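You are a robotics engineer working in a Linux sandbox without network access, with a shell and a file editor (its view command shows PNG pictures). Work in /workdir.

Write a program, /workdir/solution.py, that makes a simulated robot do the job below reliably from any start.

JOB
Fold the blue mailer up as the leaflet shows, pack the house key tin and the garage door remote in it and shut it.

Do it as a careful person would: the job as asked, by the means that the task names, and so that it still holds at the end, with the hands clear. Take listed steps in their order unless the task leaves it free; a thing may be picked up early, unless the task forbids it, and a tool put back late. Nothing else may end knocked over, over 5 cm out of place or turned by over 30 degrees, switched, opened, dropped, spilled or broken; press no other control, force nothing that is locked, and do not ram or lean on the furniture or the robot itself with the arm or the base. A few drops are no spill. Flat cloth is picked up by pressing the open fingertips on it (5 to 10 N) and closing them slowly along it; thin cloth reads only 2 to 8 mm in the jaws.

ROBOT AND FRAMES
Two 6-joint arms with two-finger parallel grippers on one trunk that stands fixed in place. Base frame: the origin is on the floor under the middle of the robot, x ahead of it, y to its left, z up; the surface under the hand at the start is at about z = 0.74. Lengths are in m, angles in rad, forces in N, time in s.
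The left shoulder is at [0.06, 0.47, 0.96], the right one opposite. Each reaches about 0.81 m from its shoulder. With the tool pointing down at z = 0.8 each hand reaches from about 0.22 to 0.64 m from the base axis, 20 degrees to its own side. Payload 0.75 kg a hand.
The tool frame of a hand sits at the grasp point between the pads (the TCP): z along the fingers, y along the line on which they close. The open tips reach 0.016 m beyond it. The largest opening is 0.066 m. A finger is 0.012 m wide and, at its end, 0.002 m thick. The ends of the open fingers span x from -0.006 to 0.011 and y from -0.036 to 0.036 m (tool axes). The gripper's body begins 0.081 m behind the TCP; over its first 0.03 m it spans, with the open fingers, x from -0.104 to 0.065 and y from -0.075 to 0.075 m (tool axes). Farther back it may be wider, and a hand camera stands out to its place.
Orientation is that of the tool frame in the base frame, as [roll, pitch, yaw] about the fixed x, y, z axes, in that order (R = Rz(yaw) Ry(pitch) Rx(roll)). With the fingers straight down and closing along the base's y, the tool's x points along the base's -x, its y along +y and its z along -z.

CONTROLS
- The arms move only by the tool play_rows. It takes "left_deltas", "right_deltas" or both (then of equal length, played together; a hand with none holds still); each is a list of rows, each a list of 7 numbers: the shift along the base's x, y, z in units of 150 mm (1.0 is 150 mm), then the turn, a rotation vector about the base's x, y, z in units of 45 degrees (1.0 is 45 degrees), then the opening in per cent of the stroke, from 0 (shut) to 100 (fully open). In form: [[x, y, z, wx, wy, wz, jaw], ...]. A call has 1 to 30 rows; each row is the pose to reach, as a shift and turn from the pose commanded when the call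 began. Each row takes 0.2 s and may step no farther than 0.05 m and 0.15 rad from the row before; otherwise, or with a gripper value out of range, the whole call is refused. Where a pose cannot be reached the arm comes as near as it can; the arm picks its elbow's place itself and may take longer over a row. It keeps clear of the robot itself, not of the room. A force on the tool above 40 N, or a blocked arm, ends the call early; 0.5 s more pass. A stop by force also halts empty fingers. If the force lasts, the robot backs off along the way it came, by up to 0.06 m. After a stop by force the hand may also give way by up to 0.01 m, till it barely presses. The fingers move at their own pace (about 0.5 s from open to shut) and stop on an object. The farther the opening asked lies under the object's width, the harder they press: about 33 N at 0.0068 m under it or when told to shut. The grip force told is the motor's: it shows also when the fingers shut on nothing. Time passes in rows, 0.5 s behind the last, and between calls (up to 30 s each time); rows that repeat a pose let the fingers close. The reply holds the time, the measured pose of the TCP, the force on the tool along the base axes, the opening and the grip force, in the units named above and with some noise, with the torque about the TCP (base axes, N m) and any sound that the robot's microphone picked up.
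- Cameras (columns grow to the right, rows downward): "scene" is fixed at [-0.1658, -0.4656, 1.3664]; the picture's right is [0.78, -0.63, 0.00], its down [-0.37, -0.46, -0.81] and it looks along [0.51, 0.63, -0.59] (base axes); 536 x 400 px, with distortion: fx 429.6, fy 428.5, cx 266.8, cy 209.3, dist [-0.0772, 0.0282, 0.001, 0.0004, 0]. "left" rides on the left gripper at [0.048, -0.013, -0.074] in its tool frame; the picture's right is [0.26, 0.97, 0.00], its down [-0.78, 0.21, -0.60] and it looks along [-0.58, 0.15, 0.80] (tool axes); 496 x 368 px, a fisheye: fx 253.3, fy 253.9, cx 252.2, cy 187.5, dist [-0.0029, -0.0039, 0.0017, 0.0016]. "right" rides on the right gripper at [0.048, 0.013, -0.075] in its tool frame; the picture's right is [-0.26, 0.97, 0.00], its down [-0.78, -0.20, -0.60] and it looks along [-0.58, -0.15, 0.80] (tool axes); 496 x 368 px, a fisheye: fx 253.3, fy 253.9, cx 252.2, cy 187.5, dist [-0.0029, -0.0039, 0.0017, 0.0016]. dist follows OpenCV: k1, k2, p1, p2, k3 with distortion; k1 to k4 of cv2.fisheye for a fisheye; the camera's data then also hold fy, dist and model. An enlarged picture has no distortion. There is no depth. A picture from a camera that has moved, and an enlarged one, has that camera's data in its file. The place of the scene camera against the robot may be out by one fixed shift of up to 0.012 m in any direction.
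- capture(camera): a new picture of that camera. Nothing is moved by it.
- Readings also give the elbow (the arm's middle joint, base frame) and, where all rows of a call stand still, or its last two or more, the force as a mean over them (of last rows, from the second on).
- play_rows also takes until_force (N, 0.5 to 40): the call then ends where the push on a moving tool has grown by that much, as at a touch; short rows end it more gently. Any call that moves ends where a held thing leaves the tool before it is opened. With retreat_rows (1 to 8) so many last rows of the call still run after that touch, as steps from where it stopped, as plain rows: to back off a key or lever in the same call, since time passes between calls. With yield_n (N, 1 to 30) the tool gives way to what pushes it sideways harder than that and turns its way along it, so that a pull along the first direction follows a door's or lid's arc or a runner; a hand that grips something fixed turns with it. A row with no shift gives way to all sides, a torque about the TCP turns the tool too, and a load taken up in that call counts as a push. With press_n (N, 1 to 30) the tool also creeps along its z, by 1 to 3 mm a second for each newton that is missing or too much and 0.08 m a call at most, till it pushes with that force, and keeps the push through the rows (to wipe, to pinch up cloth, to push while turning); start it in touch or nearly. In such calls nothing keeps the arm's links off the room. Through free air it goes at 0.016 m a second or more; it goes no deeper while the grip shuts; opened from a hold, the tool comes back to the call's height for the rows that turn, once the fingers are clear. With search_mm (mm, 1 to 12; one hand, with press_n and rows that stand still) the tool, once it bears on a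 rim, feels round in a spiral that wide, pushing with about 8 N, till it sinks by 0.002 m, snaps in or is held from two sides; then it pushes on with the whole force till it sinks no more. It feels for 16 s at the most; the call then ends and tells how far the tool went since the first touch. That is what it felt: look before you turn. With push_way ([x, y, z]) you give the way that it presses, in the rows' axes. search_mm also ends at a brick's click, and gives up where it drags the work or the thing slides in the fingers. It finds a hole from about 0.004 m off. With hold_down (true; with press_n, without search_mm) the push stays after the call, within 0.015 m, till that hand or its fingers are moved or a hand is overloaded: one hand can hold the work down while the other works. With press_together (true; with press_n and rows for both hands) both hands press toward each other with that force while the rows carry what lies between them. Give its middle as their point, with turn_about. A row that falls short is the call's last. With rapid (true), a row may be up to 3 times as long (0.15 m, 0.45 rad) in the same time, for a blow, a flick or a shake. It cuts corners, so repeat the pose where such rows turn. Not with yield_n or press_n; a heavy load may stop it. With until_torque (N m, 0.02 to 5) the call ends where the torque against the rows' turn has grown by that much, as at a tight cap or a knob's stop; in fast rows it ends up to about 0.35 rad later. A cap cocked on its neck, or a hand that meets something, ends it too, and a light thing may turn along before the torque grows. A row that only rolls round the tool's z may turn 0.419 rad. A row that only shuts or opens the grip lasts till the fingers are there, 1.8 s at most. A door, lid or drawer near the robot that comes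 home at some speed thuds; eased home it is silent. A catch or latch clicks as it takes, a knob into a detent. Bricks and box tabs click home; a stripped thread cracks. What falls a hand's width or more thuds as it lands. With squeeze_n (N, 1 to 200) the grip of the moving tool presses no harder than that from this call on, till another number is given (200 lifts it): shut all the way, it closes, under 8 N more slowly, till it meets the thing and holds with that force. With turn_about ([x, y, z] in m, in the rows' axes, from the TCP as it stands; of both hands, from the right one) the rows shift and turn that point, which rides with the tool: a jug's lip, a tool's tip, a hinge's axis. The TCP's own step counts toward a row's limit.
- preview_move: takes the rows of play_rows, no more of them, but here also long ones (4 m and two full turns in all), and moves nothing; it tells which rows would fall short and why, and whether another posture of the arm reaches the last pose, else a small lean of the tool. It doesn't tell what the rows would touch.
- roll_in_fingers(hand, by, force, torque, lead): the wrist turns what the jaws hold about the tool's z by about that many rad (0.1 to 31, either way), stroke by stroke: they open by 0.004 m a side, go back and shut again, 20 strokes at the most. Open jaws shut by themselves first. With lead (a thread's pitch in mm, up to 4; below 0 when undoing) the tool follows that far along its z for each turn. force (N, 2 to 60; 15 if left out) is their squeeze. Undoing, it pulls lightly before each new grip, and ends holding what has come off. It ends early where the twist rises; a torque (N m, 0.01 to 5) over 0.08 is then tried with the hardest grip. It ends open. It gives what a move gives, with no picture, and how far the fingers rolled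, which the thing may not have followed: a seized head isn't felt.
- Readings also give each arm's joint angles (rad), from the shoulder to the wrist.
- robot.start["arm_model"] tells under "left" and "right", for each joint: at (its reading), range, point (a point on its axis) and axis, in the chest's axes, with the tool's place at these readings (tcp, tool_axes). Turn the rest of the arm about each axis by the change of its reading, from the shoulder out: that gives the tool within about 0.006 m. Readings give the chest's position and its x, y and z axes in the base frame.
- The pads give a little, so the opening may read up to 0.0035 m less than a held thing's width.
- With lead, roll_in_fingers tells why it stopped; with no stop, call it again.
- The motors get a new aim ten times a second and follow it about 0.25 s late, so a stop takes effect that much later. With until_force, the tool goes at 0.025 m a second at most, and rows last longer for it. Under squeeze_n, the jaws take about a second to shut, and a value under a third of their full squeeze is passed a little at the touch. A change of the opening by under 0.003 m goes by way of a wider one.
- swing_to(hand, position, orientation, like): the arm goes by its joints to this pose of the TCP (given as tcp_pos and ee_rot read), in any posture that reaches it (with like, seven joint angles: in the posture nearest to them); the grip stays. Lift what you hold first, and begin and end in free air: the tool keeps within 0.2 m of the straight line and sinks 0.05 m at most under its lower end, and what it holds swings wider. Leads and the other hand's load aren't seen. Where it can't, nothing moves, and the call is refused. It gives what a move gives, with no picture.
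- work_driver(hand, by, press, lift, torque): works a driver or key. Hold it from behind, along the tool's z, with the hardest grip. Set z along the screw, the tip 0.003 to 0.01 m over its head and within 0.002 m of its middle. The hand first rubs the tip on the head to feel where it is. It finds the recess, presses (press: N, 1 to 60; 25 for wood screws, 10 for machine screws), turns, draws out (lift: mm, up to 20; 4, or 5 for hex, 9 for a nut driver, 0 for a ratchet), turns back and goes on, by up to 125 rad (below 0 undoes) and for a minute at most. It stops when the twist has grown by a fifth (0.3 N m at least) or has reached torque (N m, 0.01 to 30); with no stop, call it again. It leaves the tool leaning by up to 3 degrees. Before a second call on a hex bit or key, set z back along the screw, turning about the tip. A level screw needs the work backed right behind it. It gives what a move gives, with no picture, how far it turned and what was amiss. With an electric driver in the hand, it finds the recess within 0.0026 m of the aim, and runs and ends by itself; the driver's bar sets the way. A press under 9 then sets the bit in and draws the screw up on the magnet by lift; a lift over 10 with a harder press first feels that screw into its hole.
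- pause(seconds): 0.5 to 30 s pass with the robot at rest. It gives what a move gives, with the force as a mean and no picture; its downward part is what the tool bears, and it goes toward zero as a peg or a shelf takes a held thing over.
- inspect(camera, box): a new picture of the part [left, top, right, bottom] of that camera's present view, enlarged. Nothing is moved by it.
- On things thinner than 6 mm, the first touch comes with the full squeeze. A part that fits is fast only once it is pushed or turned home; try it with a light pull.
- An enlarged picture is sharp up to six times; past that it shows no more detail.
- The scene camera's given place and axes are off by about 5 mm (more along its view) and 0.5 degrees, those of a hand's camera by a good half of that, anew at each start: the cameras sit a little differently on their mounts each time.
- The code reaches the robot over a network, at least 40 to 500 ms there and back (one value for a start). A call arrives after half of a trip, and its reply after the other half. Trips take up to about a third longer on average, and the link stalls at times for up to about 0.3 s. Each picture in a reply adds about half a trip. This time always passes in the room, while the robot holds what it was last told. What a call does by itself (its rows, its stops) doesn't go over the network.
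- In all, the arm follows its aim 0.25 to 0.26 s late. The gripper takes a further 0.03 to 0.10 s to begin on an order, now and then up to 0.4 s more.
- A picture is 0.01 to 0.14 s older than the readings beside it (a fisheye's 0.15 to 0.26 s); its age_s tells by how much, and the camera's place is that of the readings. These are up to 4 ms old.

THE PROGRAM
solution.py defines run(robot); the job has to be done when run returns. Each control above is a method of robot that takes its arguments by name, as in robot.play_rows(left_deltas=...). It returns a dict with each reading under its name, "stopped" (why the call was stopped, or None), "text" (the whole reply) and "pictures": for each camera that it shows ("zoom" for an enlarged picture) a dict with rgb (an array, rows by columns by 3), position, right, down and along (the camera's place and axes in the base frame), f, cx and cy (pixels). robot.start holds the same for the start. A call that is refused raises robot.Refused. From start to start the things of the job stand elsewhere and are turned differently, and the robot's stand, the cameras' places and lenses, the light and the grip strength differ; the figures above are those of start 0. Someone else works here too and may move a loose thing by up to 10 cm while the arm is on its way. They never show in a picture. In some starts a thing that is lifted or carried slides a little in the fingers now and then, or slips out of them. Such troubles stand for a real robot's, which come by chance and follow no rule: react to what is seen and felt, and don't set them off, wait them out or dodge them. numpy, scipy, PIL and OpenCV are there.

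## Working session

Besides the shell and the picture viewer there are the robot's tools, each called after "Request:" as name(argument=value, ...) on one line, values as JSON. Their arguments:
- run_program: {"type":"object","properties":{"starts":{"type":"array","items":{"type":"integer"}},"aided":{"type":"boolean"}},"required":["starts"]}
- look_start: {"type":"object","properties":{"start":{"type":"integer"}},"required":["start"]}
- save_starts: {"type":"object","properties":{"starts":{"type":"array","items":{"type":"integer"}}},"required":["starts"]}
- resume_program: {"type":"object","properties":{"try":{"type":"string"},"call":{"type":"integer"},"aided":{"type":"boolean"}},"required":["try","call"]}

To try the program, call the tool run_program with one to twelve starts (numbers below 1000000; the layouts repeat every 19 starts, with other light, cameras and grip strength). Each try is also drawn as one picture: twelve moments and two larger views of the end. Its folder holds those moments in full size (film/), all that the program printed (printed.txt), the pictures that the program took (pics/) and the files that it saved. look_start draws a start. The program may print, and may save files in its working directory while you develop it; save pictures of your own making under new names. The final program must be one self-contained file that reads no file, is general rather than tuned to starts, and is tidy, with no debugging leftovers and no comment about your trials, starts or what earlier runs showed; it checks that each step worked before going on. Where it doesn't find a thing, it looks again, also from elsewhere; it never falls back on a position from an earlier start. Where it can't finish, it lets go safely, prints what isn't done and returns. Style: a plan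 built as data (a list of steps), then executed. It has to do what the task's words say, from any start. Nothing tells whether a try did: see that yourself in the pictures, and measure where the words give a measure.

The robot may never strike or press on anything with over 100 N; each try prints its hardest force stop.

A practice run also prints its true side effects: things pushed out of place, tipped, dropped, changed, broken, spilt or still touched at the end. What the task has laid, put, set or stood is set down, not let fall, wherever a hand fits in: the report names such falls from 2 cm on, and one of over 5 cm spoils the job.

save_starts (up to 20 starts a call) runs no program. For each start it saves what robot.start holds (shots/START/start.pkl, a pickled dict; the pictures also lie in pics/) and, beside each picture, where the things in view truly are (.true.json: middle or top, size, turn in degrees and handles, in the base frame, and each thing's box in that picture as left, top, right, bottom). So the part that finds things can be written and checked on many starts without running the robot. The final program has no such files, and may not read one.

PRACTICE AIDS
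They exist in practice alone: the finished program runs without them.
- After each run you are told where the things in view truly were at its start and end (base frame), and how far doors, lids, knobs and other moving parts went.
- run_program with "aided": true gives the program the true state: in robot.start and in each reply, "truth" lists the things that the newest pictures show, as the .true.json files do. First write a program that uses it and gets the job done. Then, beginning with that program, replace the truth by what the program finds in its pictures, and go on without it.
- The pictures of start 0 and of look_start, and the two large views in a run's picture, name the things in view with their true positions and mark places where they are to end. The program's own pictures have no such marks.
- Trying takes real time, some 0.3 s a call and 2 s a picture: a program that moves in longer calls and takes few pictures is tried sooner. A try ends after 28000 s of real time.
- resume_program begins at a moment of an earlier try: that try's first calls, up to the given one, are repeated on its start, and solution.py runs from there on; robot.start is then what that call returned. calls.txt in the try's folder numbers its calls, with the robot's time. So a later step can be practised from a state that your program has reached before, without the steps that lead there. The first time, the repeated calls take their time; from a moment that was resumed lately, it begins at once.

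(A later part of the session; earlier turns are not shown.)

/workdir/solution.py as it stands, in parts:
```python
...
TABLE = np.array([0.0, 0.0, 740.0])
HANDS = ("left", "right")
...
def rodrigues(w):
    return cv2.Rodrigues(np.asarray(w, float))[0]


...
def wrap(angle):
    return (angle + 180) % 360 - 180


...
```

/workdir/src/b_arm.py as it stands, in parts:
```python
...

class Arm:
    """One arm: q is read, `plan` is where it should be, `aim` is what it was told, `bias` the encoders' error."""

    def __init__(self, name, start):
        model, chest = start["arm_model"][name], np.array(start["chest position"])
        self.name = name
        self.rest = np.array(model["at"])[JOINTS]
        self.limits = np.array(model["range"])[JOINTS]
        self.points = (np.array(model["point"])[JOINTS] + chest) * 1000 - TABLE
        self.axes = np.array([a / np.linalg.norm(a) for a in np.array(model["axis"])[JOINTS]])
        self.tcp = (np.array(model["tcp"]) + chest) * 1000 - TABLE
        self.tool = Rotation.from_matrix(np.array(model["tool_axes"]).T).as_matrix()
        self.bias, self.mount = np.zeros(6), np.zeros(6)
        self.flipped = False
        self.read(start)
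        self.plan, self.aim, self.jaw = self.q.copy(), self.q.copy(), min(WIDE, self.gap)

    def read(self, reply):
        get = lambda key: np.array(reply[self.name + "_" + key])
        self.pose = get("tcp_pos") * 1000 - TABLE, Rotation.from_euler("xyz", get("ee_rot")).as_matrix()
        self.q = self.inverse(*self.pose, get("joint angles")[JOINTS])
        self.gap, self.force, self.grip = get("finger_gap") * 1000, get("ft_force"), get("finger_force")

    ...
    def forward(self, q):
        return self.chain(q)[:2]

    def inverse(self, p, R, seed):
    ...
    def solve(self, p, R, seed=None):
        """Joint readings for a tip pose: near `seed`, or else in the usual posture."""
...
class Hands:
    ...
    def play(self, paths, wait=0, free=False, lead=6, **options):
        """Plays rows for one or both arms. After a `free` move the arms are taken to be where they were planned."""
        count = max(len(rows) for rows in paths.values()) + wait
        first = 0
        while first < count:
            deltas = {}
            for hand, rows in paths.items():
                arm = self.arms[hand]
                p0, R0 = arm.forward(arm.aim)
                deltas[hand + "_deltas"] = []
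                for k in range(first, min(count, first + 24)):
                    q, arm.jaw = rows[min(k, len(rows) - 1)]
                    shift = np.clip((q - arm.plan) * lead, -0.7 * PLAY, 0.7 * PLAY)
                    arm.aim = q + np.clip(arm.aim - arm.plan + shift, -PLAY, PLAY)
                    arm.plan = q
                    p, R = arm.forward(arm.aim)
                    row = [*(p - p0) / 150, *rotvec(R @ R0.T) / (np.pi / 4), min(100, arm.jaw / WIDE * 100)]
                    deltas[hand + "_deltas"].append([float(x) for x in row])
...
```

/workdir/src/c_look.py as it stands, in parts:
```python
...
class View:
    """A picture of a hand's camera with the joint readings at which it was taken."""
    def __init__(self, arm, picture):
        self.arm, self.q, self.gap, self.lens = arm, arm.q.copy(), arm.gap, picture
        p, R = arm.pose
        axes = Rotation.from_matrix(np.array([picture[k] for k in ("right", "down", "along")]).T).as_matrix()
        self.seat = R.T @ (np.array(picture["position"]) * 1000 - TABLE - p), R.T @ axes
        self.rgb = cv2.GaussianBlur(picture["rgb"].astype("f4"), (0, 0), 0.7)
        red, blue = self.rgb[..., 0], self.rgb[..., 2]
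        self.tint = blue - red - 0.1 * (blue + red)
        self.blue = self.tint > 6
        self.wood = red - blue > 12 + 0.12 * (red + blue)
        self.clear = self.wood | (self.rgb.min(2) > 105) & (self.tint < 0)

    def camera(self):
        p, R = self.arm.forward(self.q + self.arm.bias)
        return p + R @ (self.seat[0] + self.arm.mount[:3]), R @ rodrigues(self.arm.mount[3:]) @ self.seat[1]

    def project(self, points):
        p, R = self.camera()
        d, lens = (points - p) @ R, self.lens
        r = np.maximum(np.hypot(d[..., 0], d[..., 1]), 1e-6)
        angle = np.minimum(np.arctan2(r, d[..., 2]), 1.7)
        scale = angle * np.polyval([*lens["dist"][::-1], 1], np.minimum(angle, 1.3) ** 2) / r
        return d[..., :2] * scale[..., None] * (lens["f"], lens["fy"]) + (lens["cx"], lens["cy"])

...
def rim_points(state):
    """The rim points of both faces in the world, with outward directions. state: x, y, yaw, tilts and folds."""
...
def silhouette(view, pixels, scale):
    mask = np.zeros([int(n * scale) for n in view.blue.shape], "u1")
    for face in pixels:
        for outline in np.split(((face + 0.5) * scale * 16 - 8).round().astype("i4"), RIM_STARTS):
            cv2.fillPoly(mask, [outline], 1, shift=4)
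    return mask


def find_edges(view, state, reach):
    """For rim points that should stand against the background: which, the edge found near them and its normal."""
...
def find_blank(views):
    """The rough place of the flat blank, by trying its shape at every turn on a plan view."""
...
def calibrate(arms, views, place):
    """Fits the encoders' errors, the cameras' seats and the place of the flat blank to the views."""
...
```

Request:
run_program(starts=[11,1,4,7,14,16], aided=true)

```text
start 11: the program ran to its end; ended at 73 s after 35 calls; force stops 0; side effects: none; picture: runs/064_start11/film.png
truly, at the start (base frame, m): blue mailer middle [0.37, 0.053, 0.741], turned -97.0 degrees; house key tin middle [0.443, 0.358, 0.748], turned 157.0 degrees; blue mailer inside top [0.373, 0.052, 0.743], turned -97.0 degrees; garage door remote middle [0.381, -0.262, 0.748], turned -5.0 degrees; blue mailer right wall top middle [0.353, -0.091, 0.741], turned to -0.0 degrees (shut 90.0, open 0.0); blue mailer right outer wall middle [0.356, -0.059, 0.741], turned to -0.0 degrees (shut 90.0, open 0.0); blue mailer right inner wall middle [0.349, -0.122, 0.741], turned to -0.0 degrees (shut 90.0, open 0.0); blue mailer right front ear middle [0.284, -0.038, 0.741], turned to -0.0 degrees (shut 90.0, open 0.0); blue mailer right back ear middle [0.431, -0.055, 0.741], turned to 0.0 degrees (shut 90.0, open 0.0); blue mailer front wall middle [0.295, 0.062, 0.741], turned to 0.0 degrees (shut 90.0, open 0.0); blue mailer back wall middle [0.445, 0.044, 0.741], turned to -0.0 degrees (shut 90.0, open 0.0); blue mailer right lid wing middle [0.507, -0.057, 0.741], turned to 0.0 degrees (shut 90.0, open 0.0); blue mailer lid middle [0.518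, 0.035, 0.741], turned to -0.0 degrees (shut 90.0, open 0.0); blue mailer left front ear middle [0.308, 0.161, 0.741], turned to -0.0 degrees (shut 90.0, open 0.0); blue mailer left outer wall middle [0.383, 0.164, 0.741], turned to -0.0 degrees (shut 90.0, open 0.0); blue mailer left wall top middle [0.387, 0.197, 0.741], turned to -0.0 degrees (shut 90.0, open 0.0)
truly, at the end (base frame, m): blue mailer middle [0.37, 0.053, 0.741], turned -97.0 degrees; house key tin middle [0.443, 0.358, 0.748], turned 157.0 degrees; blue mailer inside top [0.373, 0.052, 0.743], turned -97.0 degrees; garage door remote middle [0.381, -0.262, 0.748], turned -5.0 degrees; tube vase middle [0.445, -0.455, 0.818], turned -90.0 degrees; blue mailer left inner wall middle [0.39, 0.228, 0.741], turned to -0.0 degrees (shut 90.0, open 0.0); ball knob middle [0.345, -0.42, 0.757], turned -90.0 degrees; tube vase middle [0.51, -0.455, 0.818], turned -90.0 degrees; blue mailer left wall top middle [0.387, 0.197, 0.741], turned to -0.0 degrees (shut 90.0, open 0.0); blue mailer left outer wall middle [0.383, 0.164, 0.741], turned to -0.0 degrees (shut 90.0, open 0.0); ball knob middle [0.345, -0.485, 0.757], turned -90.0 degrees; tube vase middle [0.575, -0.455, 0.818], turned -90.0 degrees; blue mailer left front ear middle [0.308, 0.161, 0.741], turned to -0.0 degrees (shut 90.0, open 0.0); tube holder middle [0.51, -0.455, 0.753], turned -90.0 degrees; blue mailer left back ear middle [0.455, 0.143, 0.741], turned to 0.0 degrees (shut 90.0, open 0.0); blue mailer right inner wall middle [0.349, -0.122, 0.741], turned to -0.0 degrees (shut 90.0, open 0.0)
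truly, parts that move: blue mailer right wall top turns from 90 (shut) to 0 (open) degrees: -0 at the start, -0 to -0 on the way, -0 at the end; blue mailer right outer wall turns from 90 (shut) to 0 (open) degrees: -0 at the start, -0 to -0 on the way, -0 at the end; blue mailer right inner wall turns from 90 (shut) to 0 (open) degrees: -0 at the start, -0 to -0 on the way, -0 at the end; blue mailer right front ear turns from 90 (shut) to 0 (open) degrees: -0 at the start, -0 to -0 on the way, -0 at the end; blue mailer right back ear turns from 90 (shut) to 0 (open) degrees: 0 at the start, 0 to 0 on the way, 0 at the end; blue mailer front wall turns from 90 (shut) to 0 (open) degrees: 0 at the start, 0 to 0 on the way, 0 at the end; blue mailer back wall turns from 90 (shut) to 0 (open) degrees: -0 at the start, -0 to -0 on the way, -0 at the end; blue mailer right lid wing turns from 90 (shut) to 0 (open) degrees: 0 at the start, 0 to 0 on the way, 0 at the end
t 72.8 real 4938 94 [-5.7  5.4  1.4] [(224, 0.3), (181, 0.3), (102, 1.1), (177, 0.4), (207, 0.5), (154, 0.4), (132, 0.3), (164, 0.5), (147, 0.5), (117, 0.5), (182, 0.4), (206, 0.3), (169, 0.6), (155, 0.3), (132, 0.9), (168, 0.2)]

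start 1: the program ran to its end; ended at 66 s after 35 calls; force stops 0; side effects: none; picture: runs/064_start1/film.png
truly, at the start (base frame, m): blue mailer middle [0.414, 0.057, 0.742], turned -152.0 degrees; house key tin middle [0.474, 0.298, 0.748], turned 161.0 degrees; blue mailer inside top [0.416, 0.053, 0.743], turned -152.0 degrees; garage door remote middle [0.366, -0.28, 0.748], turned -37.0 degrees; blue mailer right back ear middle [0.36, -0.055, 0.742], turned to -0.0 degrees (shut 90.0, open 0.0); blue mailer right lid wing middle [0.402, -0.118, 0.742], turned to -0.0 degrees (shut 90.0, open 0.0); blue mailer left front ear middle [0.468, 0.169, 0.742], turned to -0.0 degrees (shut 90.0, open 0.0); blue mailer right wall top middle [0.286, -0.011, 0.742], turned to -0.0 degrees (shut 90.0, open 0.0); blue mailer right inner wall middle [0.258, -0.026, 0.742], turned to -0.0 degrees (shut 90.0, open 0.0); blue mailer front wall middle [0.379, 0.123, 0.742], turned to -0.0 degrees (shut 90.0, open 0.0); blue mailer right outer wall middle [0.315, 0.004, 0.742], turned to -0.1 degrees (shut 90.0, open 0.0); blue mailer lid middle [0.484, -0.075, 0.742], turned to -0.0 degrees (shut 90.0, open 0.0); blue mailer back wall middle [0.449, -0.01, 0.742], turned to -0.1 degrees (shut 90.0, open 0.0); blue mailer left outer wall middle [0.513, 0.109, 0.742], turned to -0.0 degrees (shut 90.0, open 0.0); blue mailer tuck flap middle [0.517, -0.137, 0.742], turned to 0.0 degrees (shut 90.0, open 0.0); blue mailer left wall top middle [0.542, 0.125, 0.742], turned to -0.0 degrees (shut 90.0, open 0.0)
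truly, at the end (base frame, m): blue mailer middle [0.414, 0.057, 0.742], turned -152.0 degrees; house key tin middle [0.474, 0.298, 0.748], turned 161.0 degrees; blue mailer inside top [0.416, 0.053, 0.743], turned -152.0 degrees; garage door remote middle [0.366, -0.28, 0.748], turned -37.0 degrees; tube vase middle [0.445, -0.455, 0.818], turned -90.0 degrees; ball knob middle [0.345, -0.42, 0.757], turned -90.0 degrees; tube vase middle [0.51, -0.455, 0.818], turned -90.0 degrees; blue mailer left front ear middle [0.468, 0.169, 0.742], turned to -0.0 degrees (shut 90.0, open 0.0); ball knob middle [0.345, -0.485, 0.757], turned -90.0 degrees; tube vase middle [0.575, -0.455, 0.818], turned -90.0 degrees; tube holder middle [0.51, -0.455, 0.753], turned -90.0 degrees; blue mailer front wall middle [0.379, 0.123, 0.742], turned to -0.0 degrees (shut 90.0, open 0.0); blue mailer right lid wing middle [0.402, -0.118, 0.742], turned to -0.0 degrees (shut 90.0, open 0.0); blue mailer tuck flap middle [0.517, -0.137, 0.742], turned to 0.0 degrees (shut 90.0, open 0.0); blue mailer left outer wall middle [0.513, 0.109, 0.742], turned to -0.0 degrees (shut 90.0, open 0.0); blue mailer left wall top middle [0.542, 0.125, 0.742], turned to -0.0 degrees (shut 90.0, open 0.0)
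truly, parts that move: blue mailer right back ear turns from 90 (shut) to 0 (open) degrees: -0 at the start, -0 to -0 on the way, -0 at the end; blue mailer right lid wing turns from 90 (shut) to 0 (open) degrees: -0 at the start, -0 to -0 on the way, -0 at the end; blue mailer left front ear turns from 90 (shut) to 0 (open) degrees: -0 at the start, -0 to -0 on the way, -0 at the end; blue mailer right wall top turns from 90 (shut) to 0 (open) degrees: -0 at the start, -0 to -0 on the way, -0 at the end; blue mailer right inner wall turns from 90 (shut) to 0 (open) degrees: -0 at the start, -0 to -0 on the way, -0 at the end; blue mailer front wall turns from 90 (shut) to 0 (open) degrees: -0 at the start, -0 to -0 on the way, -0 at the end; blue mailer right outer wall turns from 90 (shut) to 0 (open) degrees: -0.1 at the start, -0.1 to -0.1 on the way, -0.1 at the end; blue mailer lid turns from 90 (shut) to 0 (open) degrees: -0 at the start, -0 to -0 on the way, -0 at the end
t 65.8 real 4953 86 [-2.8  5.1  1. ] [(138, 1.7), (173, 1.2), (94, 1.0), (166, 0.3), (128, 1.0), (162, 0.4), (146, 0.9), (120, 2.0), (89, 2.7), (104, 1.9), (78, 1.3), (167, 0.6), (158, 1.2), (113, 2.1), (168, 1.6), (159, 0.8)]

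start 4: the program ran to its end; ended at 75 s after 35 calls; force stops 0; side effects: none; picture: runs/064_start4/film.png
truly, at the start (base frame, m): blue mailer middle [0.388, -0.001, 0.742], turned -45.0 degrees; house key tin middle [0.447, 0.299, 0.748], turned 156.0 degrees; blue mailer inside top [0.391, 0.002, 0.743], turned -45.0 degrees; garage door remote middle [0.399, -0.26, 0.748], turned -177.0 degrees; blue mailer right front ear middle [0.406, -0.124, 0.742], turned to -0.0 degrees (shut 90.0, open 0.0); blue mailer right outer wall middle [0.467, -0.081, 0.742], turned to -0.0 degrees (shut 90.0, open 0.0); blue mailer right wall top middle [0.49, -0.104, 0.742], turned to -0.0 degrees (shut 90.0, open 0.0); blue mailer front wall middle [0.335, -0.054, 0.742], turned to -0.0 degrees (shut 90.0, open 0.0); blue mailer right inner wall middle [0.512, -0.126, 0.742], turned to -0.0 degrees (shut 90.0, open 0.0); blue mailer left lid wing middle [0.429, 0.17, 0.742], turned to -0.0 degrees (shut 90.0, open 0.0); blue mailer left back ear middle [0.371, 0.122, 0.742], turned to 0.0 degrees (shut 90.0, open 0.0); blue mailer right back ear middle [0.511, -0.02, 0.742], turned to -0.0 degrees (shut 90.0, open 0.0); blue mailer left wall top middle [0.287, 0.102, 0.742], turned to -0.0 degrees (shut 90.0, open 0.0); blue mailer left inner wall middle [0.264, 0.125, 0.742], turned to -0.0 degrees (shut 90.0, open 0.0); blue mailer left outer wall middle [0.309, 0.079, 0.742], turned to -0.0 degrees (shut 90.0, open 0.0); blue mailer left front ear middle [0.265, 0.018, 0.742], turned to -0.0 degrees (shut 90.0, open 0.0)
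truly, at the end (base frame, m): blue mailer middle [0.388, -0.001, 0.742], turned -45.0 degrees; house key tin middle [0.447, 0.299, 0.748], turned 156.0 degrees; blue mailer inside top [0.391, 0.002, 0.743], turned -45.0 degrees; garage door remote middle [0.399, -0.26, 0.748], turned -177.0 degrees; tube vase middle [0.395, -0.455, 0.818], turned -90.0 degrees; tube vase middle [0.46, -0.455, 0.818], turned -90.0 degrees; tube vase middle [0.525, -0.455, 0.818], turned -90.0 degrees; ball knob middle [0.295, -0.42, 0.757], turned -90.0 degrees; tube holder middle [0.46, -0.455, 0.753], turned -90.0 degrees; blue mailer left lid wing middle [0.429, 0.17, 0.742], turned to -0.0 degrees (shut 90.0, open 0.0); ball knob middle [0.295, -0.485, 0.757], turned -90.0 degrees; blue mailer right front ear middle [0.406, -0.124, 0.742], turned to -0.0 degrees (shut 90.0, open 0.0); blue mailer left back ear middle [0.371, 0.122, 0.742], turned to 0.0 degrees (shut 90.0, open 0.0); blue mailer right inner wall middle [0.512, -0.126, 0.742], turned to -0.0 degrees (shut 90.0, open 0.0); blue mailer tuck flap middle [0.545, 0.154, 0.742], turned to 0.0 degrees (shut 90.0, open 0.0); blue mailer left inner wall middle [0.264, 0.125, 0.742], turned to -0.0 degrees (shut 90.0, open 0.0)
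truly, parts that move: blue mailer right front ear turns from 90 (shut) to 0 (open) degrees: -0 at the start, -0 to -0 on the way, -0 at the end; blue mailer right outer wall turns from 90 (shut) to 0 (open) degrees: -0 at the start, -0 to -0 on the way, -0 at the end; blue mailer right wall top turns from 90 (shut) to 0 (open) degrees: -0 at the start, -0 to -0 on the way, -0 at the end; blue mailer front wall turns from 90 (shut) to 0 (open) degrees: -0 at the start, -0 to -0 on the way, -0 at the end; blue mailer right inner wall turns from 90 (shut) to 0 (open) degrees: -0 at the start, -0 to -0 on the way, -0 at the end; blue mailer left lid wing turns from 90 (shut) to 0 (open) degrees: -0 at the start, -0 to -0 on the way, -0 at the end; blue mailer left back ear turns from 90 (shut) to 0 (open) degrees: 0 at the start, 0 to 0 on the way, 0 at the end; blue mailer right back ear turns from 90 (shut) to 0 (open) degrees: -0 at the start, -0 to -0 on the way, -0 at the end
t 74.5 real 4938 93 [-3.9  2.5 -0.1] [(166, 0.2), (137, 0.2), (90, 0.2), (161, 0.4), (172, 0.4), (135, 0.3), (138, 0.2), (189, 0.4), (144, 0.2), (97, 0.3), (144, 0.3), (205, 0.2), (160, 0.2), (140, 0.2), (199, 0.2), (171, 0.2)]

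start 7: the program ran to its end; ended at 70 s after 35 calls; force stops 0; side effects: none; picture: runs/064_start7/film.png
truly, at the start (base frame, m): blue mailer middle [0.357, 0.106, 0.742], turned -113.0 degrees; house key tin middle [0.491, 0.293, 0.75], turned -102.0 degrees; blue mailer inside top [0.361, 0.104, 0.743], turned -113.0 degrees; garage door remote middle [0.457, -0.238, 0.748], turned 4.0 degrees; blue mailer right inner wall middle [0.288, -0.056, 0.742], turned to -0.0 degrees (shut 90.0, open 0.0); blue mailer right wall top middle [0.3, -0.028, 0.742], turned to -0.0 degrees (shut 90.0, open 0.0); blue mailer right back ear middle [0.386, -0.015, 0.741], turned to 0.0 degrees (shut 90.0, open 0.0); blue mailer right outer wall middle [0.313, 0.002, 0.742], turned to -0.0 degrees (shut 90.0, open 0.0); blue mailer right lid wing middle [0.458, -0.039, 0.741], turned to 0.0 degrees (shut 90.0, open 0.0); blue mailer left inner wall middle [0.427, 0.268, 0.742], turned to -0.0 degrees (shut 90.0, open 0.0); blue mailer right front ear middle [0.25, 0.043, 0.742], turned to -0.0 degrees (shut 90.0, open 0.0); blue mailer left wall top middle [0.415, 0.239, 0.742], turned to -0.0 degrees (shut 90.0, open 0.0); blue mailer left outer wall middle [0.402, 0.209, 0.742], turned to 0.0 degrees (shut 90.0, open 0.0); blue mailer back wall middle [0.427, 0.076, 0.741], turned to 0.0 degrees (shut 90.0, open 0.0); blue mailer left front ear middle [0.329, 0.227, 0.742], turned to -0.0 degrees (shut 90.0, open 0.0); blue mailer left back ear middle [0.465, 0.168, 0.741], turned to 0.0 degrees (shut 90.0, open 0.0)
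truly, at the end (base frame, m): blue mailer middle [0.357, 0.106, 0.742], turned -113.0 degrees; house key tin middle [0.491, 0.293, 0.75], turned -102.0 degrees; blue mailer inside top [0.361, 0.104, 0.743], turned -113.0 degrees; garage door remote middle [0.457, -0.238, 0.748], turned 4.0 degrees; tube vase middle [0.445, -0.455, 0.818], turned -90.0 degrees; blue mailer left inner wall middle [0.427, 0.268, 0.742], turned to -0.0 degrees (shut 90.0, open 0.0); blue mailer left wall top middle [0.415, 0.239, 0.742], turned to -0.0 degrees (shut 90.0, open 0.0); ball knob middle [0.345, -0.42, 0.757], turned -90.0 degrees; tube vase middle [0.51, -0.455, 0.818], turned -90.0 degrees; blue mailer left outer wall middle [0.402, 0.209, 0.742], turned to 0.0 degrees (shut 90.0, open 0.0); blue mailer left front ear middle [0.329, 0.227, 0.742], turned to -0.0 degrees (shut 90.0, open 0.0); blue mailer left back ear middle [0.465, 0.168, 0.741], turned to 0.0 degrees (shut 90.0, open 0.0); ball knob middle [0.345, -0.485, 0.757], turned -90.0 degrees; tube vase middle [0.575, -0.455, 0.818], turned -90.0 degrees; tube holder middle [0.51, -0.455, 0.753], turned -90.0 degrees; blue mailer front wall middle [0.288, 0.135, 0.742], turned to -0.0 degrees (shut 90.0, open 0.0)
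truly, parts that move: blue mailer right inner wall turns from 90 (shut) to 0 (open) degrees: -0 at the start, -0 to -0 on the way, -0 at the end; blue mailer right wall top turns from 90 (shut) to 0 (open) degrees: -0 at the start, -0 to -0 on the way, -0 at the end; blue mailer right back ear turns from 90 (shut) to 0 (open) degrees: 0 at the start, 0 to 0 on the way, 0 at the end; blue mailer right outer wall turns from 90 (shut) to 0 (open) degrees: -0 at the start, -0 to -0 on the way, -0 at the end; blue mailer right lid wing turns from 90 (shut) to 0 (open) degrees: 0 at the start, 0 to 0 on the way, 0 at the end; blue mailer left inner wall turns from 90 (shut) to 0 (open) degrees: -0 at the start, -0 to -0 on the way, -0 at the end; blue mailer right front ear turns from 90 (shut) to 0 (open) degrees: -0 at the start, -0 to -0 on the way, -0 at the end; blue mailer left wall top turns from 90 (shut) to 0 (open) degrees: -0 at the start, -0 to -0 on the way, -0 at the end
t 69.7 real 4955 89 [ 3.8  1.2 -0.1] [(134, 0.6), (133, 0.3), (84, 0.3), (127, 0.8), (184, 0.3), (138, 0.4), (138, 0.8), (154, 0.4), (170, 0.6), (114, 0.4), (185, 0.3), (169, 0.3), (167, 0.3), (108, 0.4), (98, 0.4), (118, 0.5)]

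start 14: the program ran to its end; ended at 80 s after 35 calls; force stops 0; side effects: none; picture: runs/064_start14/film.png
truly, at the start (base frame, m): blue mailer middle [0.412, 0.165, 0.742], turned -74.0 degrees; house key tin middle [0.389, 0.427, 0.748], turned 95.0 degrees; blue mailer inside top [0.416, 0.167, 0.743], turned -74.0 degrees; garage door remote middle [0.373, -0.275, 0.748], turned -129.0 degrees; blue mailer left back ear middle [0.456, 0.282, 0.742], turned to 0.0 degrees (shut 90.0, open 0.0); blue mailer left wall top middle [0.372, 0.305, 0.742], turned to -0.0 degrees (shut 90.0, open 0.0); blue mailer left inner wall middle [0.364, 0.335, 0.742], turned to -0.0 degrees (shut 90.0, open 0.0); blue mailer left outer wall middle [0.381, 0.274, 0.742], turned to -0.0 degrees (shut 90.0, open 0.0); blue mailer left lid wing middle [0.53, 0.295, 0.742], turned to -0.0 degrees (shut 90.0, open 0.0); blue mailer back wall middle [0.485, 0.186, 0.742], turned to -0.0 degrees (shut 90.0, open 0.0); blue mailer left front ear middle [0.313, 0.242, 0.742], turned to -0.0 degrees (shut 90.0, open 0.0); blue mailer lid middle [0.556, 0.206, 0.742], turned to -0.0 degrees (shut 90.0, open 0.0); blue mailer right front ear middle [0.368, 0.049, 0.742], turned to -0.0 degrees (shut 90.0, open 0.0); blue mailer tuck flap middle [0.623, 0.225, 0.742], turned to 0.0 degrees (shut 90.0, open 0.0); blue mailer front wall middle [0.339, 0.145, 0.742], turned to -0.0 degrees (shut 90.0, open 0.0); blue mailer right wall top middle [0.451, 0.026, 0.742], turned to -0.0 degrees (shut 90.0, open 0.0)
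truly, at the end (base frame, m): blue mailer middle [0.412, 0.165, 0.742], turned -74.0 degrees; house key tin middle [0.389, 0.427, 0.748], turned 95.0 degrees; blue mailer inside top [0.416, 0.167, 0.743], turned -74.0 degrees; garage door remote middle [0.373, -0.275, 0.748], turned -129.0 degrees; tube vase middle [0.445, -0.455, 0.818], turned -90.0 degrees; blue mailer left wall top middle [0.372, 0.305, 0.742], turned to -0.0 degrees (shut 90.0, open 0.0); blue mailer left inner wall middle [0.364, 0.335, 0.742], turned to -0.0 degrees (shut 90.0, open 0.0); blue mailer left outer wall middle [0.381, 0.274, 0.742], turned to -0.0 degrees (shut 90.0, open 0.0); blue mailer left back ear middle [0.456, 0.282, 0.742], turned to 0.0 degrees (shut 90.0, open 0.0); ball knob middle [0.345, -0.42, 0.757], turned -90.0 degrees; tube vase middle [0.51, -0.455, 0.818], turned -90.0 degrees; blue mailer left front ear middle [0.313, 0.242, 0.742], turned to -0.0 degrees (shut 90.0, open 0.0); blue mailer left lid wing middle [0.53, 0.295, 0.742], turned to -0.0 degrees (shut 90.0, open 0.0); ball knob middle [0.345, -0.485, 0.757], turned -90.0 degrees; blue mailer back wall middle [0.485, 0.186, 0.742], turned to -0.0 degrees (shut 90.0, open 0.0); tube vase middle [0.575, -0.455, 0.818], turned -90.0 degrees
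truly, parts that move: blue mailer left back ear turns from 90 (shut) to 0 (open) degrees: 0 at the start, 0 to 0 on the way, 0 at the end; blue mailer left wall top turns from 90 (shut) to 0 (open) degrees: -0 at the start, -0 to -0 on the way, -0 at the end; blue mailer left inner wall turns from 90 (shut) to 0 (open) degrees: -0 at the start, -0 to -0 on the way, -0 at the end; blue mailer left outer wall turns from 90 (shut) to 0 (open) degrees: -0 at the start, -0 to -0 on the way, -0 at the end; blue mailer left lid wing turns from 90 (shut) to 0 (open) degrees: -0 at the start, -0 to -0 on the way, -0 at the end; blue mailer back wall turns from 90 (shut) to 0 (open) degrees: -0 at the start, -0 to -0 on the way, -0 at the end; blue mailer left front ear turns from 90 (shut) to 0 (open) degrees: -0 at the start, -0 to -0 on the way, -0 at the end; blue mailer lid turns from 90 (shut) to 0 (open) degrees: -0 at the start, -0 to -0 on the way, -0 at the end
t 80.1 real 4939 99 [ 2.2 -1.9 -0.5] [(161, 0.2), (199, 0.2), (153, 0.1), (92, 0.4), (81, 0.2), (71, 0.1), (103, 0.2), (123, 0.3), (213, 0.2), (113, 0.3), (225, 0.2), (172, 0.2), (184, 0.3), (110, 0.3), (59, 0.3), (102, 0.3)]

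start 16: the program ran to its end; ended at 75 s after 35 calls; force stops 0; side effects: none; picture: runs/064_start16/film.png
truly, at the start (base frame, m): blue mailer middle [0.407, 0.115, 0.742], turned -139.0 degrees; house key tin middle [0.452, 0.313, 0.748], turned -60.0 degrees; blue mailer inside top [0.409, 0.112, 0.743], turned -139.0 degrees; garage door remote middle [0.322, -0.259, 0.748], turned -159.0 degrees; blue mailer front wall middle [0.357, 0.172, 0.742], turned to -0.0 degrees (shut 90.0, open 0.0); blue mailer left front ear middle [0.433, 0.237, 0.742], turned to -0.0 degrees (shut 90.0, open 0.0); blue mailer right back ear middle [0.38, -0.006, 0.742], turned to -0.0 degrees (shut 90.0, open 0.0); blue mailer right lid wing middle [0.435, -0.058, 0.742], turned to -0.0 degrees (shut 90.0, open 0.0); blue mailer right inner wall middle [0.274, -0.001, 0.742], turned to -0.0 degrees (shut 90.0, open 0.0); blue mailer right wall top middle [0.298, 0.02, 0.742], turned to -0.0 degrees (shut 90.0, open 0.0); blue mailer right outer wall middle [0.322, 0.041, 0.742], turned to -0.0 degrees (shut 90.0, open 0.0); blue mailer left outer wall middle [0.491, 0.189, 0.742], turned to -0.0 degrees (shut 90.0, open 0.0); blue mailer right front ear middle [0.283, 0.105, 0.742], turned to -0.0 degrees (shut 90.0, open 0.0); blue mailer left wall top middle [0.516, 0.211, 0.742], turned to -0.0 degrees (shut 90.0, open 0.0); blue mailer back wall middle [0.457, 0.058, 0.742], turned to -0.0 degrees (shut 90.0, open 0.0); blue mailer lid middle [0.505, 0.003, 0.742], turned to -0.0 degrees (shut 90.0, open 0.0)
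truly, at the end (base frame, m): blue mailer middle [0.407, 0.115, 0.742], turned -139.0 degrees; house key tin middle [0.452, 0.313, 0.748], turned -60.0 degrees; blue mailer inside top [0.409, 0.112, 0.743], turned -139.0 degrees; garage door remote middle [0.322, -0.259, 0.748], turned -159.0 degrees; tube vase middle [0.395, -0.455, 0.818], turned -90.0 degrees; tube vase middle [0.46, -0.455, 0.818], turned -90.0 degrees; blue mailer left front ear middle [0.433, 0.237, 0.742], turned to -0.0 degrees (shut 90.0, open 0.0); tube vase middle [0.525, -0.455, 0.818], turned -90.0 degrees; ball knob middle [0.295, -0.42, 0.757], turned -90.0 degrees; blue mailer front wall middle [0.357, 0.172, 0.742], turned to -0.0 degrees (shut 90.0, open 0.0); tube holder middle [0.46, -0.455, 0.753], turned -90.0 degrees; blue mailer left outer wall middle [0.491, 0.189, 0.742], turned to -0.0 degrees (shut 90.0, open 0.0); blue mailer left wall top middle [0.516, 0.211, 0.742], turned to -0.0 degrees (shut 90.0, open 0.0); blue mailer left inner wall middle [0.539, 0.231, 0.742], turned to -0.0 degrees (shut 90.0, open 0.0); ball knob middle [0.295, -0.485, 0.757], turned -90.0 degrees; blue mailer right front ear middle [0.283, 0.105, 0.742], turned to -0.0 degrees (shut 90.0, open 0.0)
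truly, parts that move: blue mailer front wall turns from 90 (shut) to 0 (open) degrees: -0 at the start, -0 to -0 on the way, -0 at the end; blue mailer left front ear turns from 90 (shut) to 0 (open) degrees: -0 at the start, -0 to -0 on the way, -0 at the end; blue mailer right back ear turns from 90 (shut) to 0 (open) degrees: -0 at the start, -0 to -0 on the way, -0 at the end; blue mailer right lid wing turns from 90 (shut) to 0 (open) degrees: -0 at the start, -0 to -0 on the way, -0 at the end; blue mailer right inner wall turns from 90 (shut) to 0 (open) degrees: -0 at the start, -0 to -0 on the way, -0 at the end; blue mailer right wall top turns from 90 (shut) to 0 (open) degrees: -0 at the start, -0 to -0 on the way, -0 at the end; blue mailer right outer wall turns from 90 (shut) to 0 (open) degrees: -0 at the start, -0 to -0 on the way, -0 at the end; blue mailer left outer wall turns from 90 (shut) to 0 (open) degrees: -0 at the start, -0 to -0 on the way, -0 at the end
t 74.6 real 4938 98 [ 1.7  0.2 -0.1] [(155, 0.2), (147, 0.2), (133, 0.3), (135, 0.1), (176, 0.2), (153, 0.5), (122, 0.2), (166, 0.2), (180, 0.2), (107, 0.2), (175, 0.2), (193, 0.1), (135, 0.4), (99, 0.2), (101, 0.4), (125, 0.3)]
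```

```bash
cd /workdir && cat > dev/cal.py <<'E'
import sys,pickle,json,glob,time,numpy as np
exec(open('src/a_geom.py').read()+open('src/b_arm.py').read()+open('src/c_look.py').read())
np.set_printoptions(precision=1,suppress=True,linewidth=200)
def load(f):
    st,rec=pickle.load(open(f,'rb')); A={h:Arm(h,st) for h in HANDS}; views=[View(A[h],st['pictures'][h]) for h in HANDS]; homes=[]
    for k,(h,r) in enumerate(rec):
        if h+'_tcp_pos' in r: A[h].read(r)
        (views if k%8 else homes).append(View(A[h],r['pictures'][h]))
    T={t['name']:t for h,r in rec for t in r.get('truth',[])}; t=T['blue mailer']
    return A,views,homes,np.array([t['centre'][0]*1000,t['centre'][1]*1000,wrap(t['yaw']+90)]),T
def draw(v,st,reach=4):
    o=cv2.resize(v.lens['rgb'][...,::-1],None,fx=2,fy=2); px=v.project(rim_points(st)[0])
    m=silhouette(v,px,2); cv2.drawContours(o,cv2.findContours(m,cv2.RETR_LIST,cv2.CHAIN_APPROX_NONE)[0],-1,(0,0,255),1)
    for p in find_edges(v,st,reach)[1]: cv2.circle(o,(int(p[0]*2+1),int(p[1]*2+1)),1,(0,255,0),-1)
    return o
if __name__=='__main__':
  for f in sorted(glob.glob('runs/064*/views.pkl')):
    A,views,homes,true,T=load(f); t0=time.time()
    place,score=find_blank(views); st,err,sd=calibrate(list(A.values()),views,place)
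    print(f[9:16],'%.1fs'%(time.time()-t0),np.array(list(place.values()))-true,round(score,1),np.array(list(st.values()))-true,sd[:3],np.array([np.median(abs(e)) for e in err]))
    for a in A.values(): print('   ',np.degrees(a.bias),a.mount[:3],np.degrees(a.mount[3:]))
    if 'start1/' in f: cv2.imwrite('pics/m0.png',cv2.resize(np.vstack([np.hstack([draw(v,st) for v in views[i:i+3]]) for i in (6,9)]),None,fx=.5,fy=.5,interpolation=cv2.INTER_AREA))
E
python3 dev/cal.py; python3 -c "
import pickle; st,rec=pickle.load(open('runs/064_start1/views.pkl','rb')); print(rec[1][1].keys(), {k:v for k,v in rec[1][1]['pictures']['left'].items() if k!='rgb'})"
```

```text
start1/ 6.5s [ 6. -7. -2.] 8.9 [18.7 12.3 -0.5] [5.  4.8 1.1] [3.2 0.7 0.5 3.2 0.7 1.6 1.7 2.4 2.3 1.2 1.4 0.2 0.9 2.  1.4 1.7]
    [ 0.6 -0.5 -0.6 -3.7  0.4 -0.5] [-0.2 -0.3 -0.6] [ 0.5  0.5 -0.4]
    [ 1.   1.   0.3 -2.4 -3.6 -1. ] [0.4 0.1 1.2] [-1.2  0.5  0.4]
start11 6.3s [ 0. -8. -1.] 9.1 [-5.7  5.4  2.7] [5.2 4.5 1.3] [1.8 2.7 2.2 2.9 0.4 2.6 2.9 2.  3.1 3.  1.3 0.6 0.5 1.8 0.6 1.6]
    [-0.2  0.1 -0.7  0.7  3.8  0.3] [-0.7 -0.7 -1.7] [-0.6 -0.6 -0.1]
    [ 2.2  0.5  0.1 -2.7 -1.  -1.2] [0.6 0.6 0.3] [ 0.5 -0.5 -0.2]
start14 6.5s [ 8.  5. -4.] 7.5 [  5.1 -26.5  -3. ] [5.2 4.1 1.2] [3.  0.4 2.8 4.7 0.5 0.8 1.2 2.3 0.4 3.  2.1 1.4 1.5 2.7 1.8 0.5]
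    [ 1.6  1.3  0.7  2.1 -1.3  3.7] [ 0.6 -1.5  1. ] [ 0.3  0.2 -1. ]
    [-0.2  0.1 -0.1 -0.1  2.2  2.7] [-0.5  1.9 -1.6] [ 0.3 -1.7 -1.7]
start16 6.4s [-7.  0.  5.] 8.8 [12.2 10.3  1.8] [5.1 4.5 1.2] [1.1 1.8 1.7 0.4 2.  0.7 3.5 0.7 2.4 3.  1.3 1.2 1.  2.4 1.  1.9]
    [ 1.6  0.   0.4 -4.9 -1.1 -2.4] [ 0.6 -0.1  0.4] [ 0.2 -0.6  0.2]
    [-0.2  0.2 -0.1 -1.  -1.3 -1.4] [-0.3 -0.2  0.3] [ 0.6 -0.7  0.2]
start4/ 6.9s [ 7. -4.  3.] 8.7 [-14.9  -0.1   0. ] [4.7 5.1 1. ] [1.  0.8 2.  0.5 3.  1.7 2.3 0.9 2.1 1.8 2.  0.8 0.8 1.1 0.3 3.6]
    [-0.7 -0.8 -0.   2.4  2.4  0.7] [ 0.1  0.4 -0.7] [-1.5 -0.4 -0.3]
    [-1.6 -0.8 -0.2  3.8  3.   1.2] [-0.3 -0.5 -1. ] [ 0.2  0.2 -0.3]
start7/ 6.6s [-2. -6.  3.] 9.1 [28.5  5.3 -0.3] [4.7 5.3 0.9] [3.4 2.  2.4 1.  1.3 1.1 1.8 1.7 3.6 0.6 0.6 1.5 2.7 2.9 1.7 0.3]
    [-0.6  0.   0.4 -1.7 -3.8 -2.2] [0.7 0.9 1.3] [-0.   0.   0.4]
    [-1.9  0.7  0.6  1.1 -4.1  0.6] [-0.2 -1.2  1.4] [-0.1 -0.3  0.1]
dict_keys(['stopped', 'text', 'taken', 'truth', 'pictures']) {'position': array([0.3941, 0.1249, 0.951 ]), 'right': array([ 0.3887, -0.9012,  0.1917]), 'down': array([-0.8284, -0.4329, -0.3555]), 'along': array([ 0.4034, -0.0207, -0.9148]), 'f': 253.3, 'cx': 252.2, 'cy': 187.5, 'fy': 253.9, 'dist': array([-0.0029, -0.0039,  0.0017,  0.0016]), 'model': 'fisheye', 'age_s': 0.224}
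```

View /workdir/pics/m0.png

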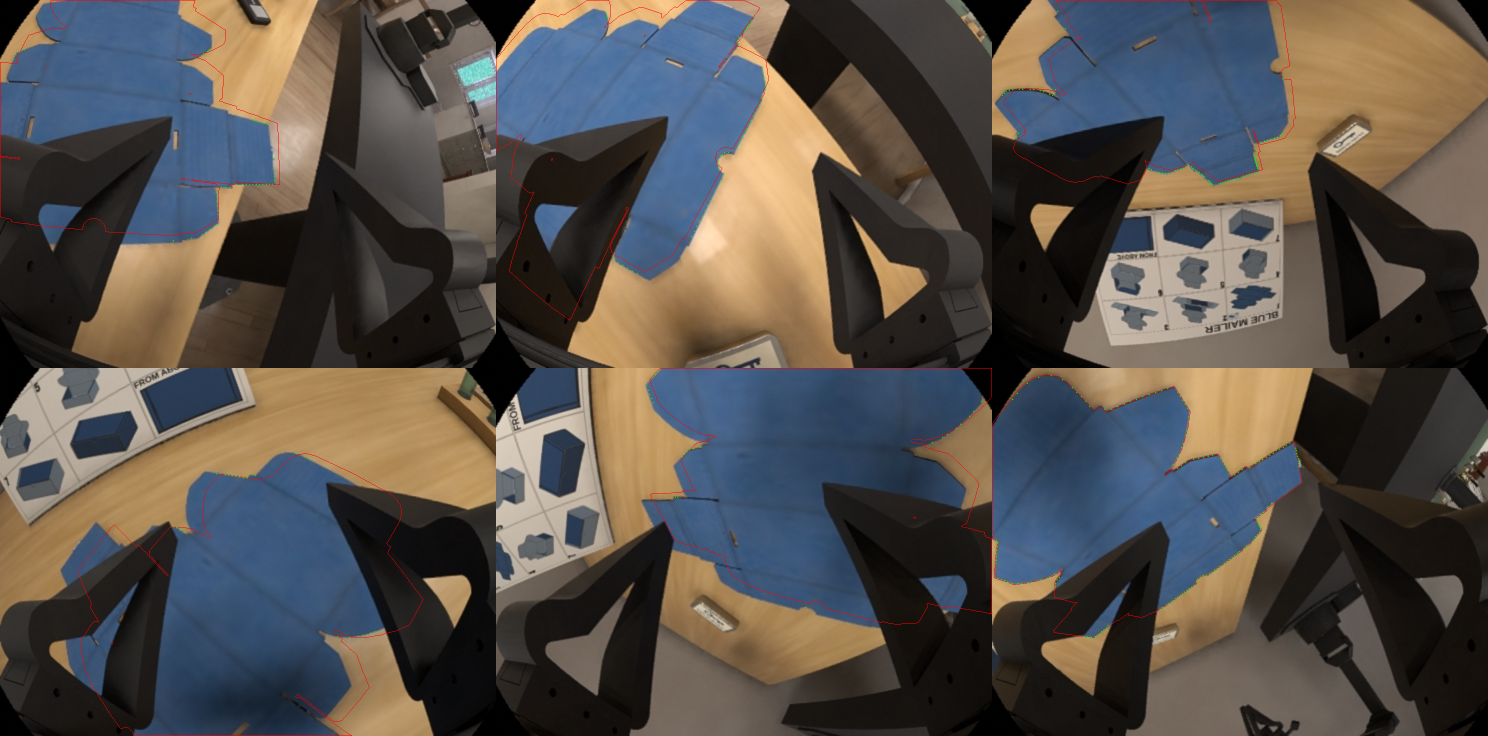

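```bash
cd /workdir && python3 - <<'E'
s=open('src/c_look.py').read()
a=s.index("        self.arm, self.q, self.gap, self.lens"); b=s.index("        self.rgb = cv2.Gauss")
s=s[:a]+'''        p, R = camera_pose(picture)
        R = R @ arm.seat[1].T
        self.arm, self.q, self.lens = arm, arm.inverse(p - R @ arm.seat[0], R, arm.q), picture
'''+s[b:]
s=s.replace('''        p, R = self.arm.forward(self.q + self.arm.bias)
        return p + R @ (self.seat[0] + self.arm.mount[:3]), R @ rodrigues(self.arm.mount[3:]) @ self.seat[1]''','''        arm = self.arm
        p, R = arm.forward(self.q + arm.bias)
        return p + R @ (arm.seat[0] + arm.mount[:3]), R @ rodrigues(arm.mount[3:]) @ arm.seat[1]''')
open('src/c_look.py','w').write(s)
s=open('src/b_arm.py').read()
s=s.replace('''        self.read(start)
''','''        self.read(start)
        (p, R), (eye, axes) = self.pose, camera_pose(start["pictures"][name])
        self.seat = R.T @ (eye - p), R.T @ axes
''').replace('''class Arm:''','''def camera_pose(picture):
    axes = np.array([picture[key] for key in ("right", "down", "along")]).T
    return np.array(picture["position"]) * 1000 - TABLE, Rotation.from_matrix(axes).as_matrix()


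class Arm:''')
open('src/b_arm.py','w').write(s)
s=open('dev/cal.py').read()
s=s.replace("        if h+'_tcp_pos' in r: A[h].read(r)\n","""        p,R=camera_pose(r['pictures'][h]); R=R@A[h].seat[1].T; A[h].q=A[h].solve(p-R@A[h].seat[0]+R[:,2]*16,R)
""")
open('dev/cal.py','w').write(s)
E
python3 dev/cal.py
```

```text
start1/ 5.8s [ 6. -7. -2.] 8.9 [-2.7  5.1  1. ] [0.6 0.6 0.1] [1.7 1.2 1.  0.4 1.1 0.4 0.9 2.  2.7 1.9 1.3 0.6 1.2 2.1 1.6 0.8]
    [-0.5  0.9 -0.3 -0.7  2.  -3.4] [ 3.9  2.4 -9.4] [-0.1 -0.3  0. ]
    [ 0.5  0.5 -0.9  0.1 -0.7 -4. ] [ 0.9 -0.8  3. ] [ 0.4  0.4 -0.1]
start11 6.3s [ 0. -8. -1.] 9.1 [-5.8  5.4  1.4] [0.5 0.5 0.1] [0.3 0.3 1.3 0.4 0.5 0.4 0.3 0.5 0.6 0.5 0.4 0.3 0.6 0.3 0.8 0.2]
    [-0.6  0.3  0.4 -1.6  3.1  0.8] [1.1 0.  2.2] [-0.1 -0.  -0. ]
    [ 1.8  0.5 -0.2 -2.2 -1.5 -1.2] [ 2.5  1.  -2.8] [ 0.1 -0.2 -0. ]
start14 6.0s [ 8.  5. -4.] 7.5 [ 2.1 -1.8 -0.5] [0.5 0.4 0.1] [0.2 0.2 0.1 0.3 0.2 0.1 0.2 0.3 0.2 0.3 0.2 0.2 0.3 0.3 0.3 0.2]
    [-0.7 -0.1 -0.3  2.9 -0.3  3.5] [-3.5  2.   1.3] [-0.2 -0.  -0.1]
    [ 0.3  0.3 -0.2 -1.6 -0.2 -2.2] [-5.5  0.6  4.9] [-0.2 -0.1 -0.1]
start16 5.6s [-7.  0.  5.] 8.8 [ 1.6  0.2 -0. ] [0.4 0.4 0.1] [0.2 0.2 0.3 0.1 0.2 0.5 0.1 0.2 0.2 0.2 0.2 0.1 0.4 0.2 0.4 0.3]
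    [ 1.7  0.3 -0.4 -3.8 -0.9 -4.2] [-0.4 -0.5  1.3] [-0.   0.   0.1]
    [ 0.2  0.4 -0.5 -1.   0.3  2.9] [-3.9 -0.1  2. ] [-0.  0.  0.]
start4/ 3.5s [ 7. -4.  3.] 8.7 [-4.   2.5 -0.1] [0.4 0.4 0.1] [0.2 0.2 0.2 0.4 0.4 0.3 0.2 0.4 0.2 0.3 0.2 0.2 0.2 0.2 0.2 0.2]
    [-0.1 -0.2  0.3 -0.4  1.4  2.6] [ 1.7 -0.3 -3.8] [ 0.1  0.1 -0.1]
    [-0.3  0.1 -0.4  1.7  1.3  3.4] [ 6.1 -1.7 -5.6] [-0.4  0.1  0.1]
start7/ 3.5s [-2. -6.  3.] 9.1 [ 3.8  1.1 -0.1] [0.4 0.4 0.1] [0.6 0.3 0.3 0.8 0.3 0.4 0.7 0.4 0.6 0.4 0.3 0.3 0.3 0.4 0.4 0.5]
    [ 0.7  0.5 -0.4 -2.9 -0.3 -1.1] [-1.   0.6  1.1] [-0.2 -0.   0. ]
    [ 0.2  0.7 -0.8 -0.3 -0.8  3.9] [0.8 0.7 0.4] [0.2 0.  0.1]
```

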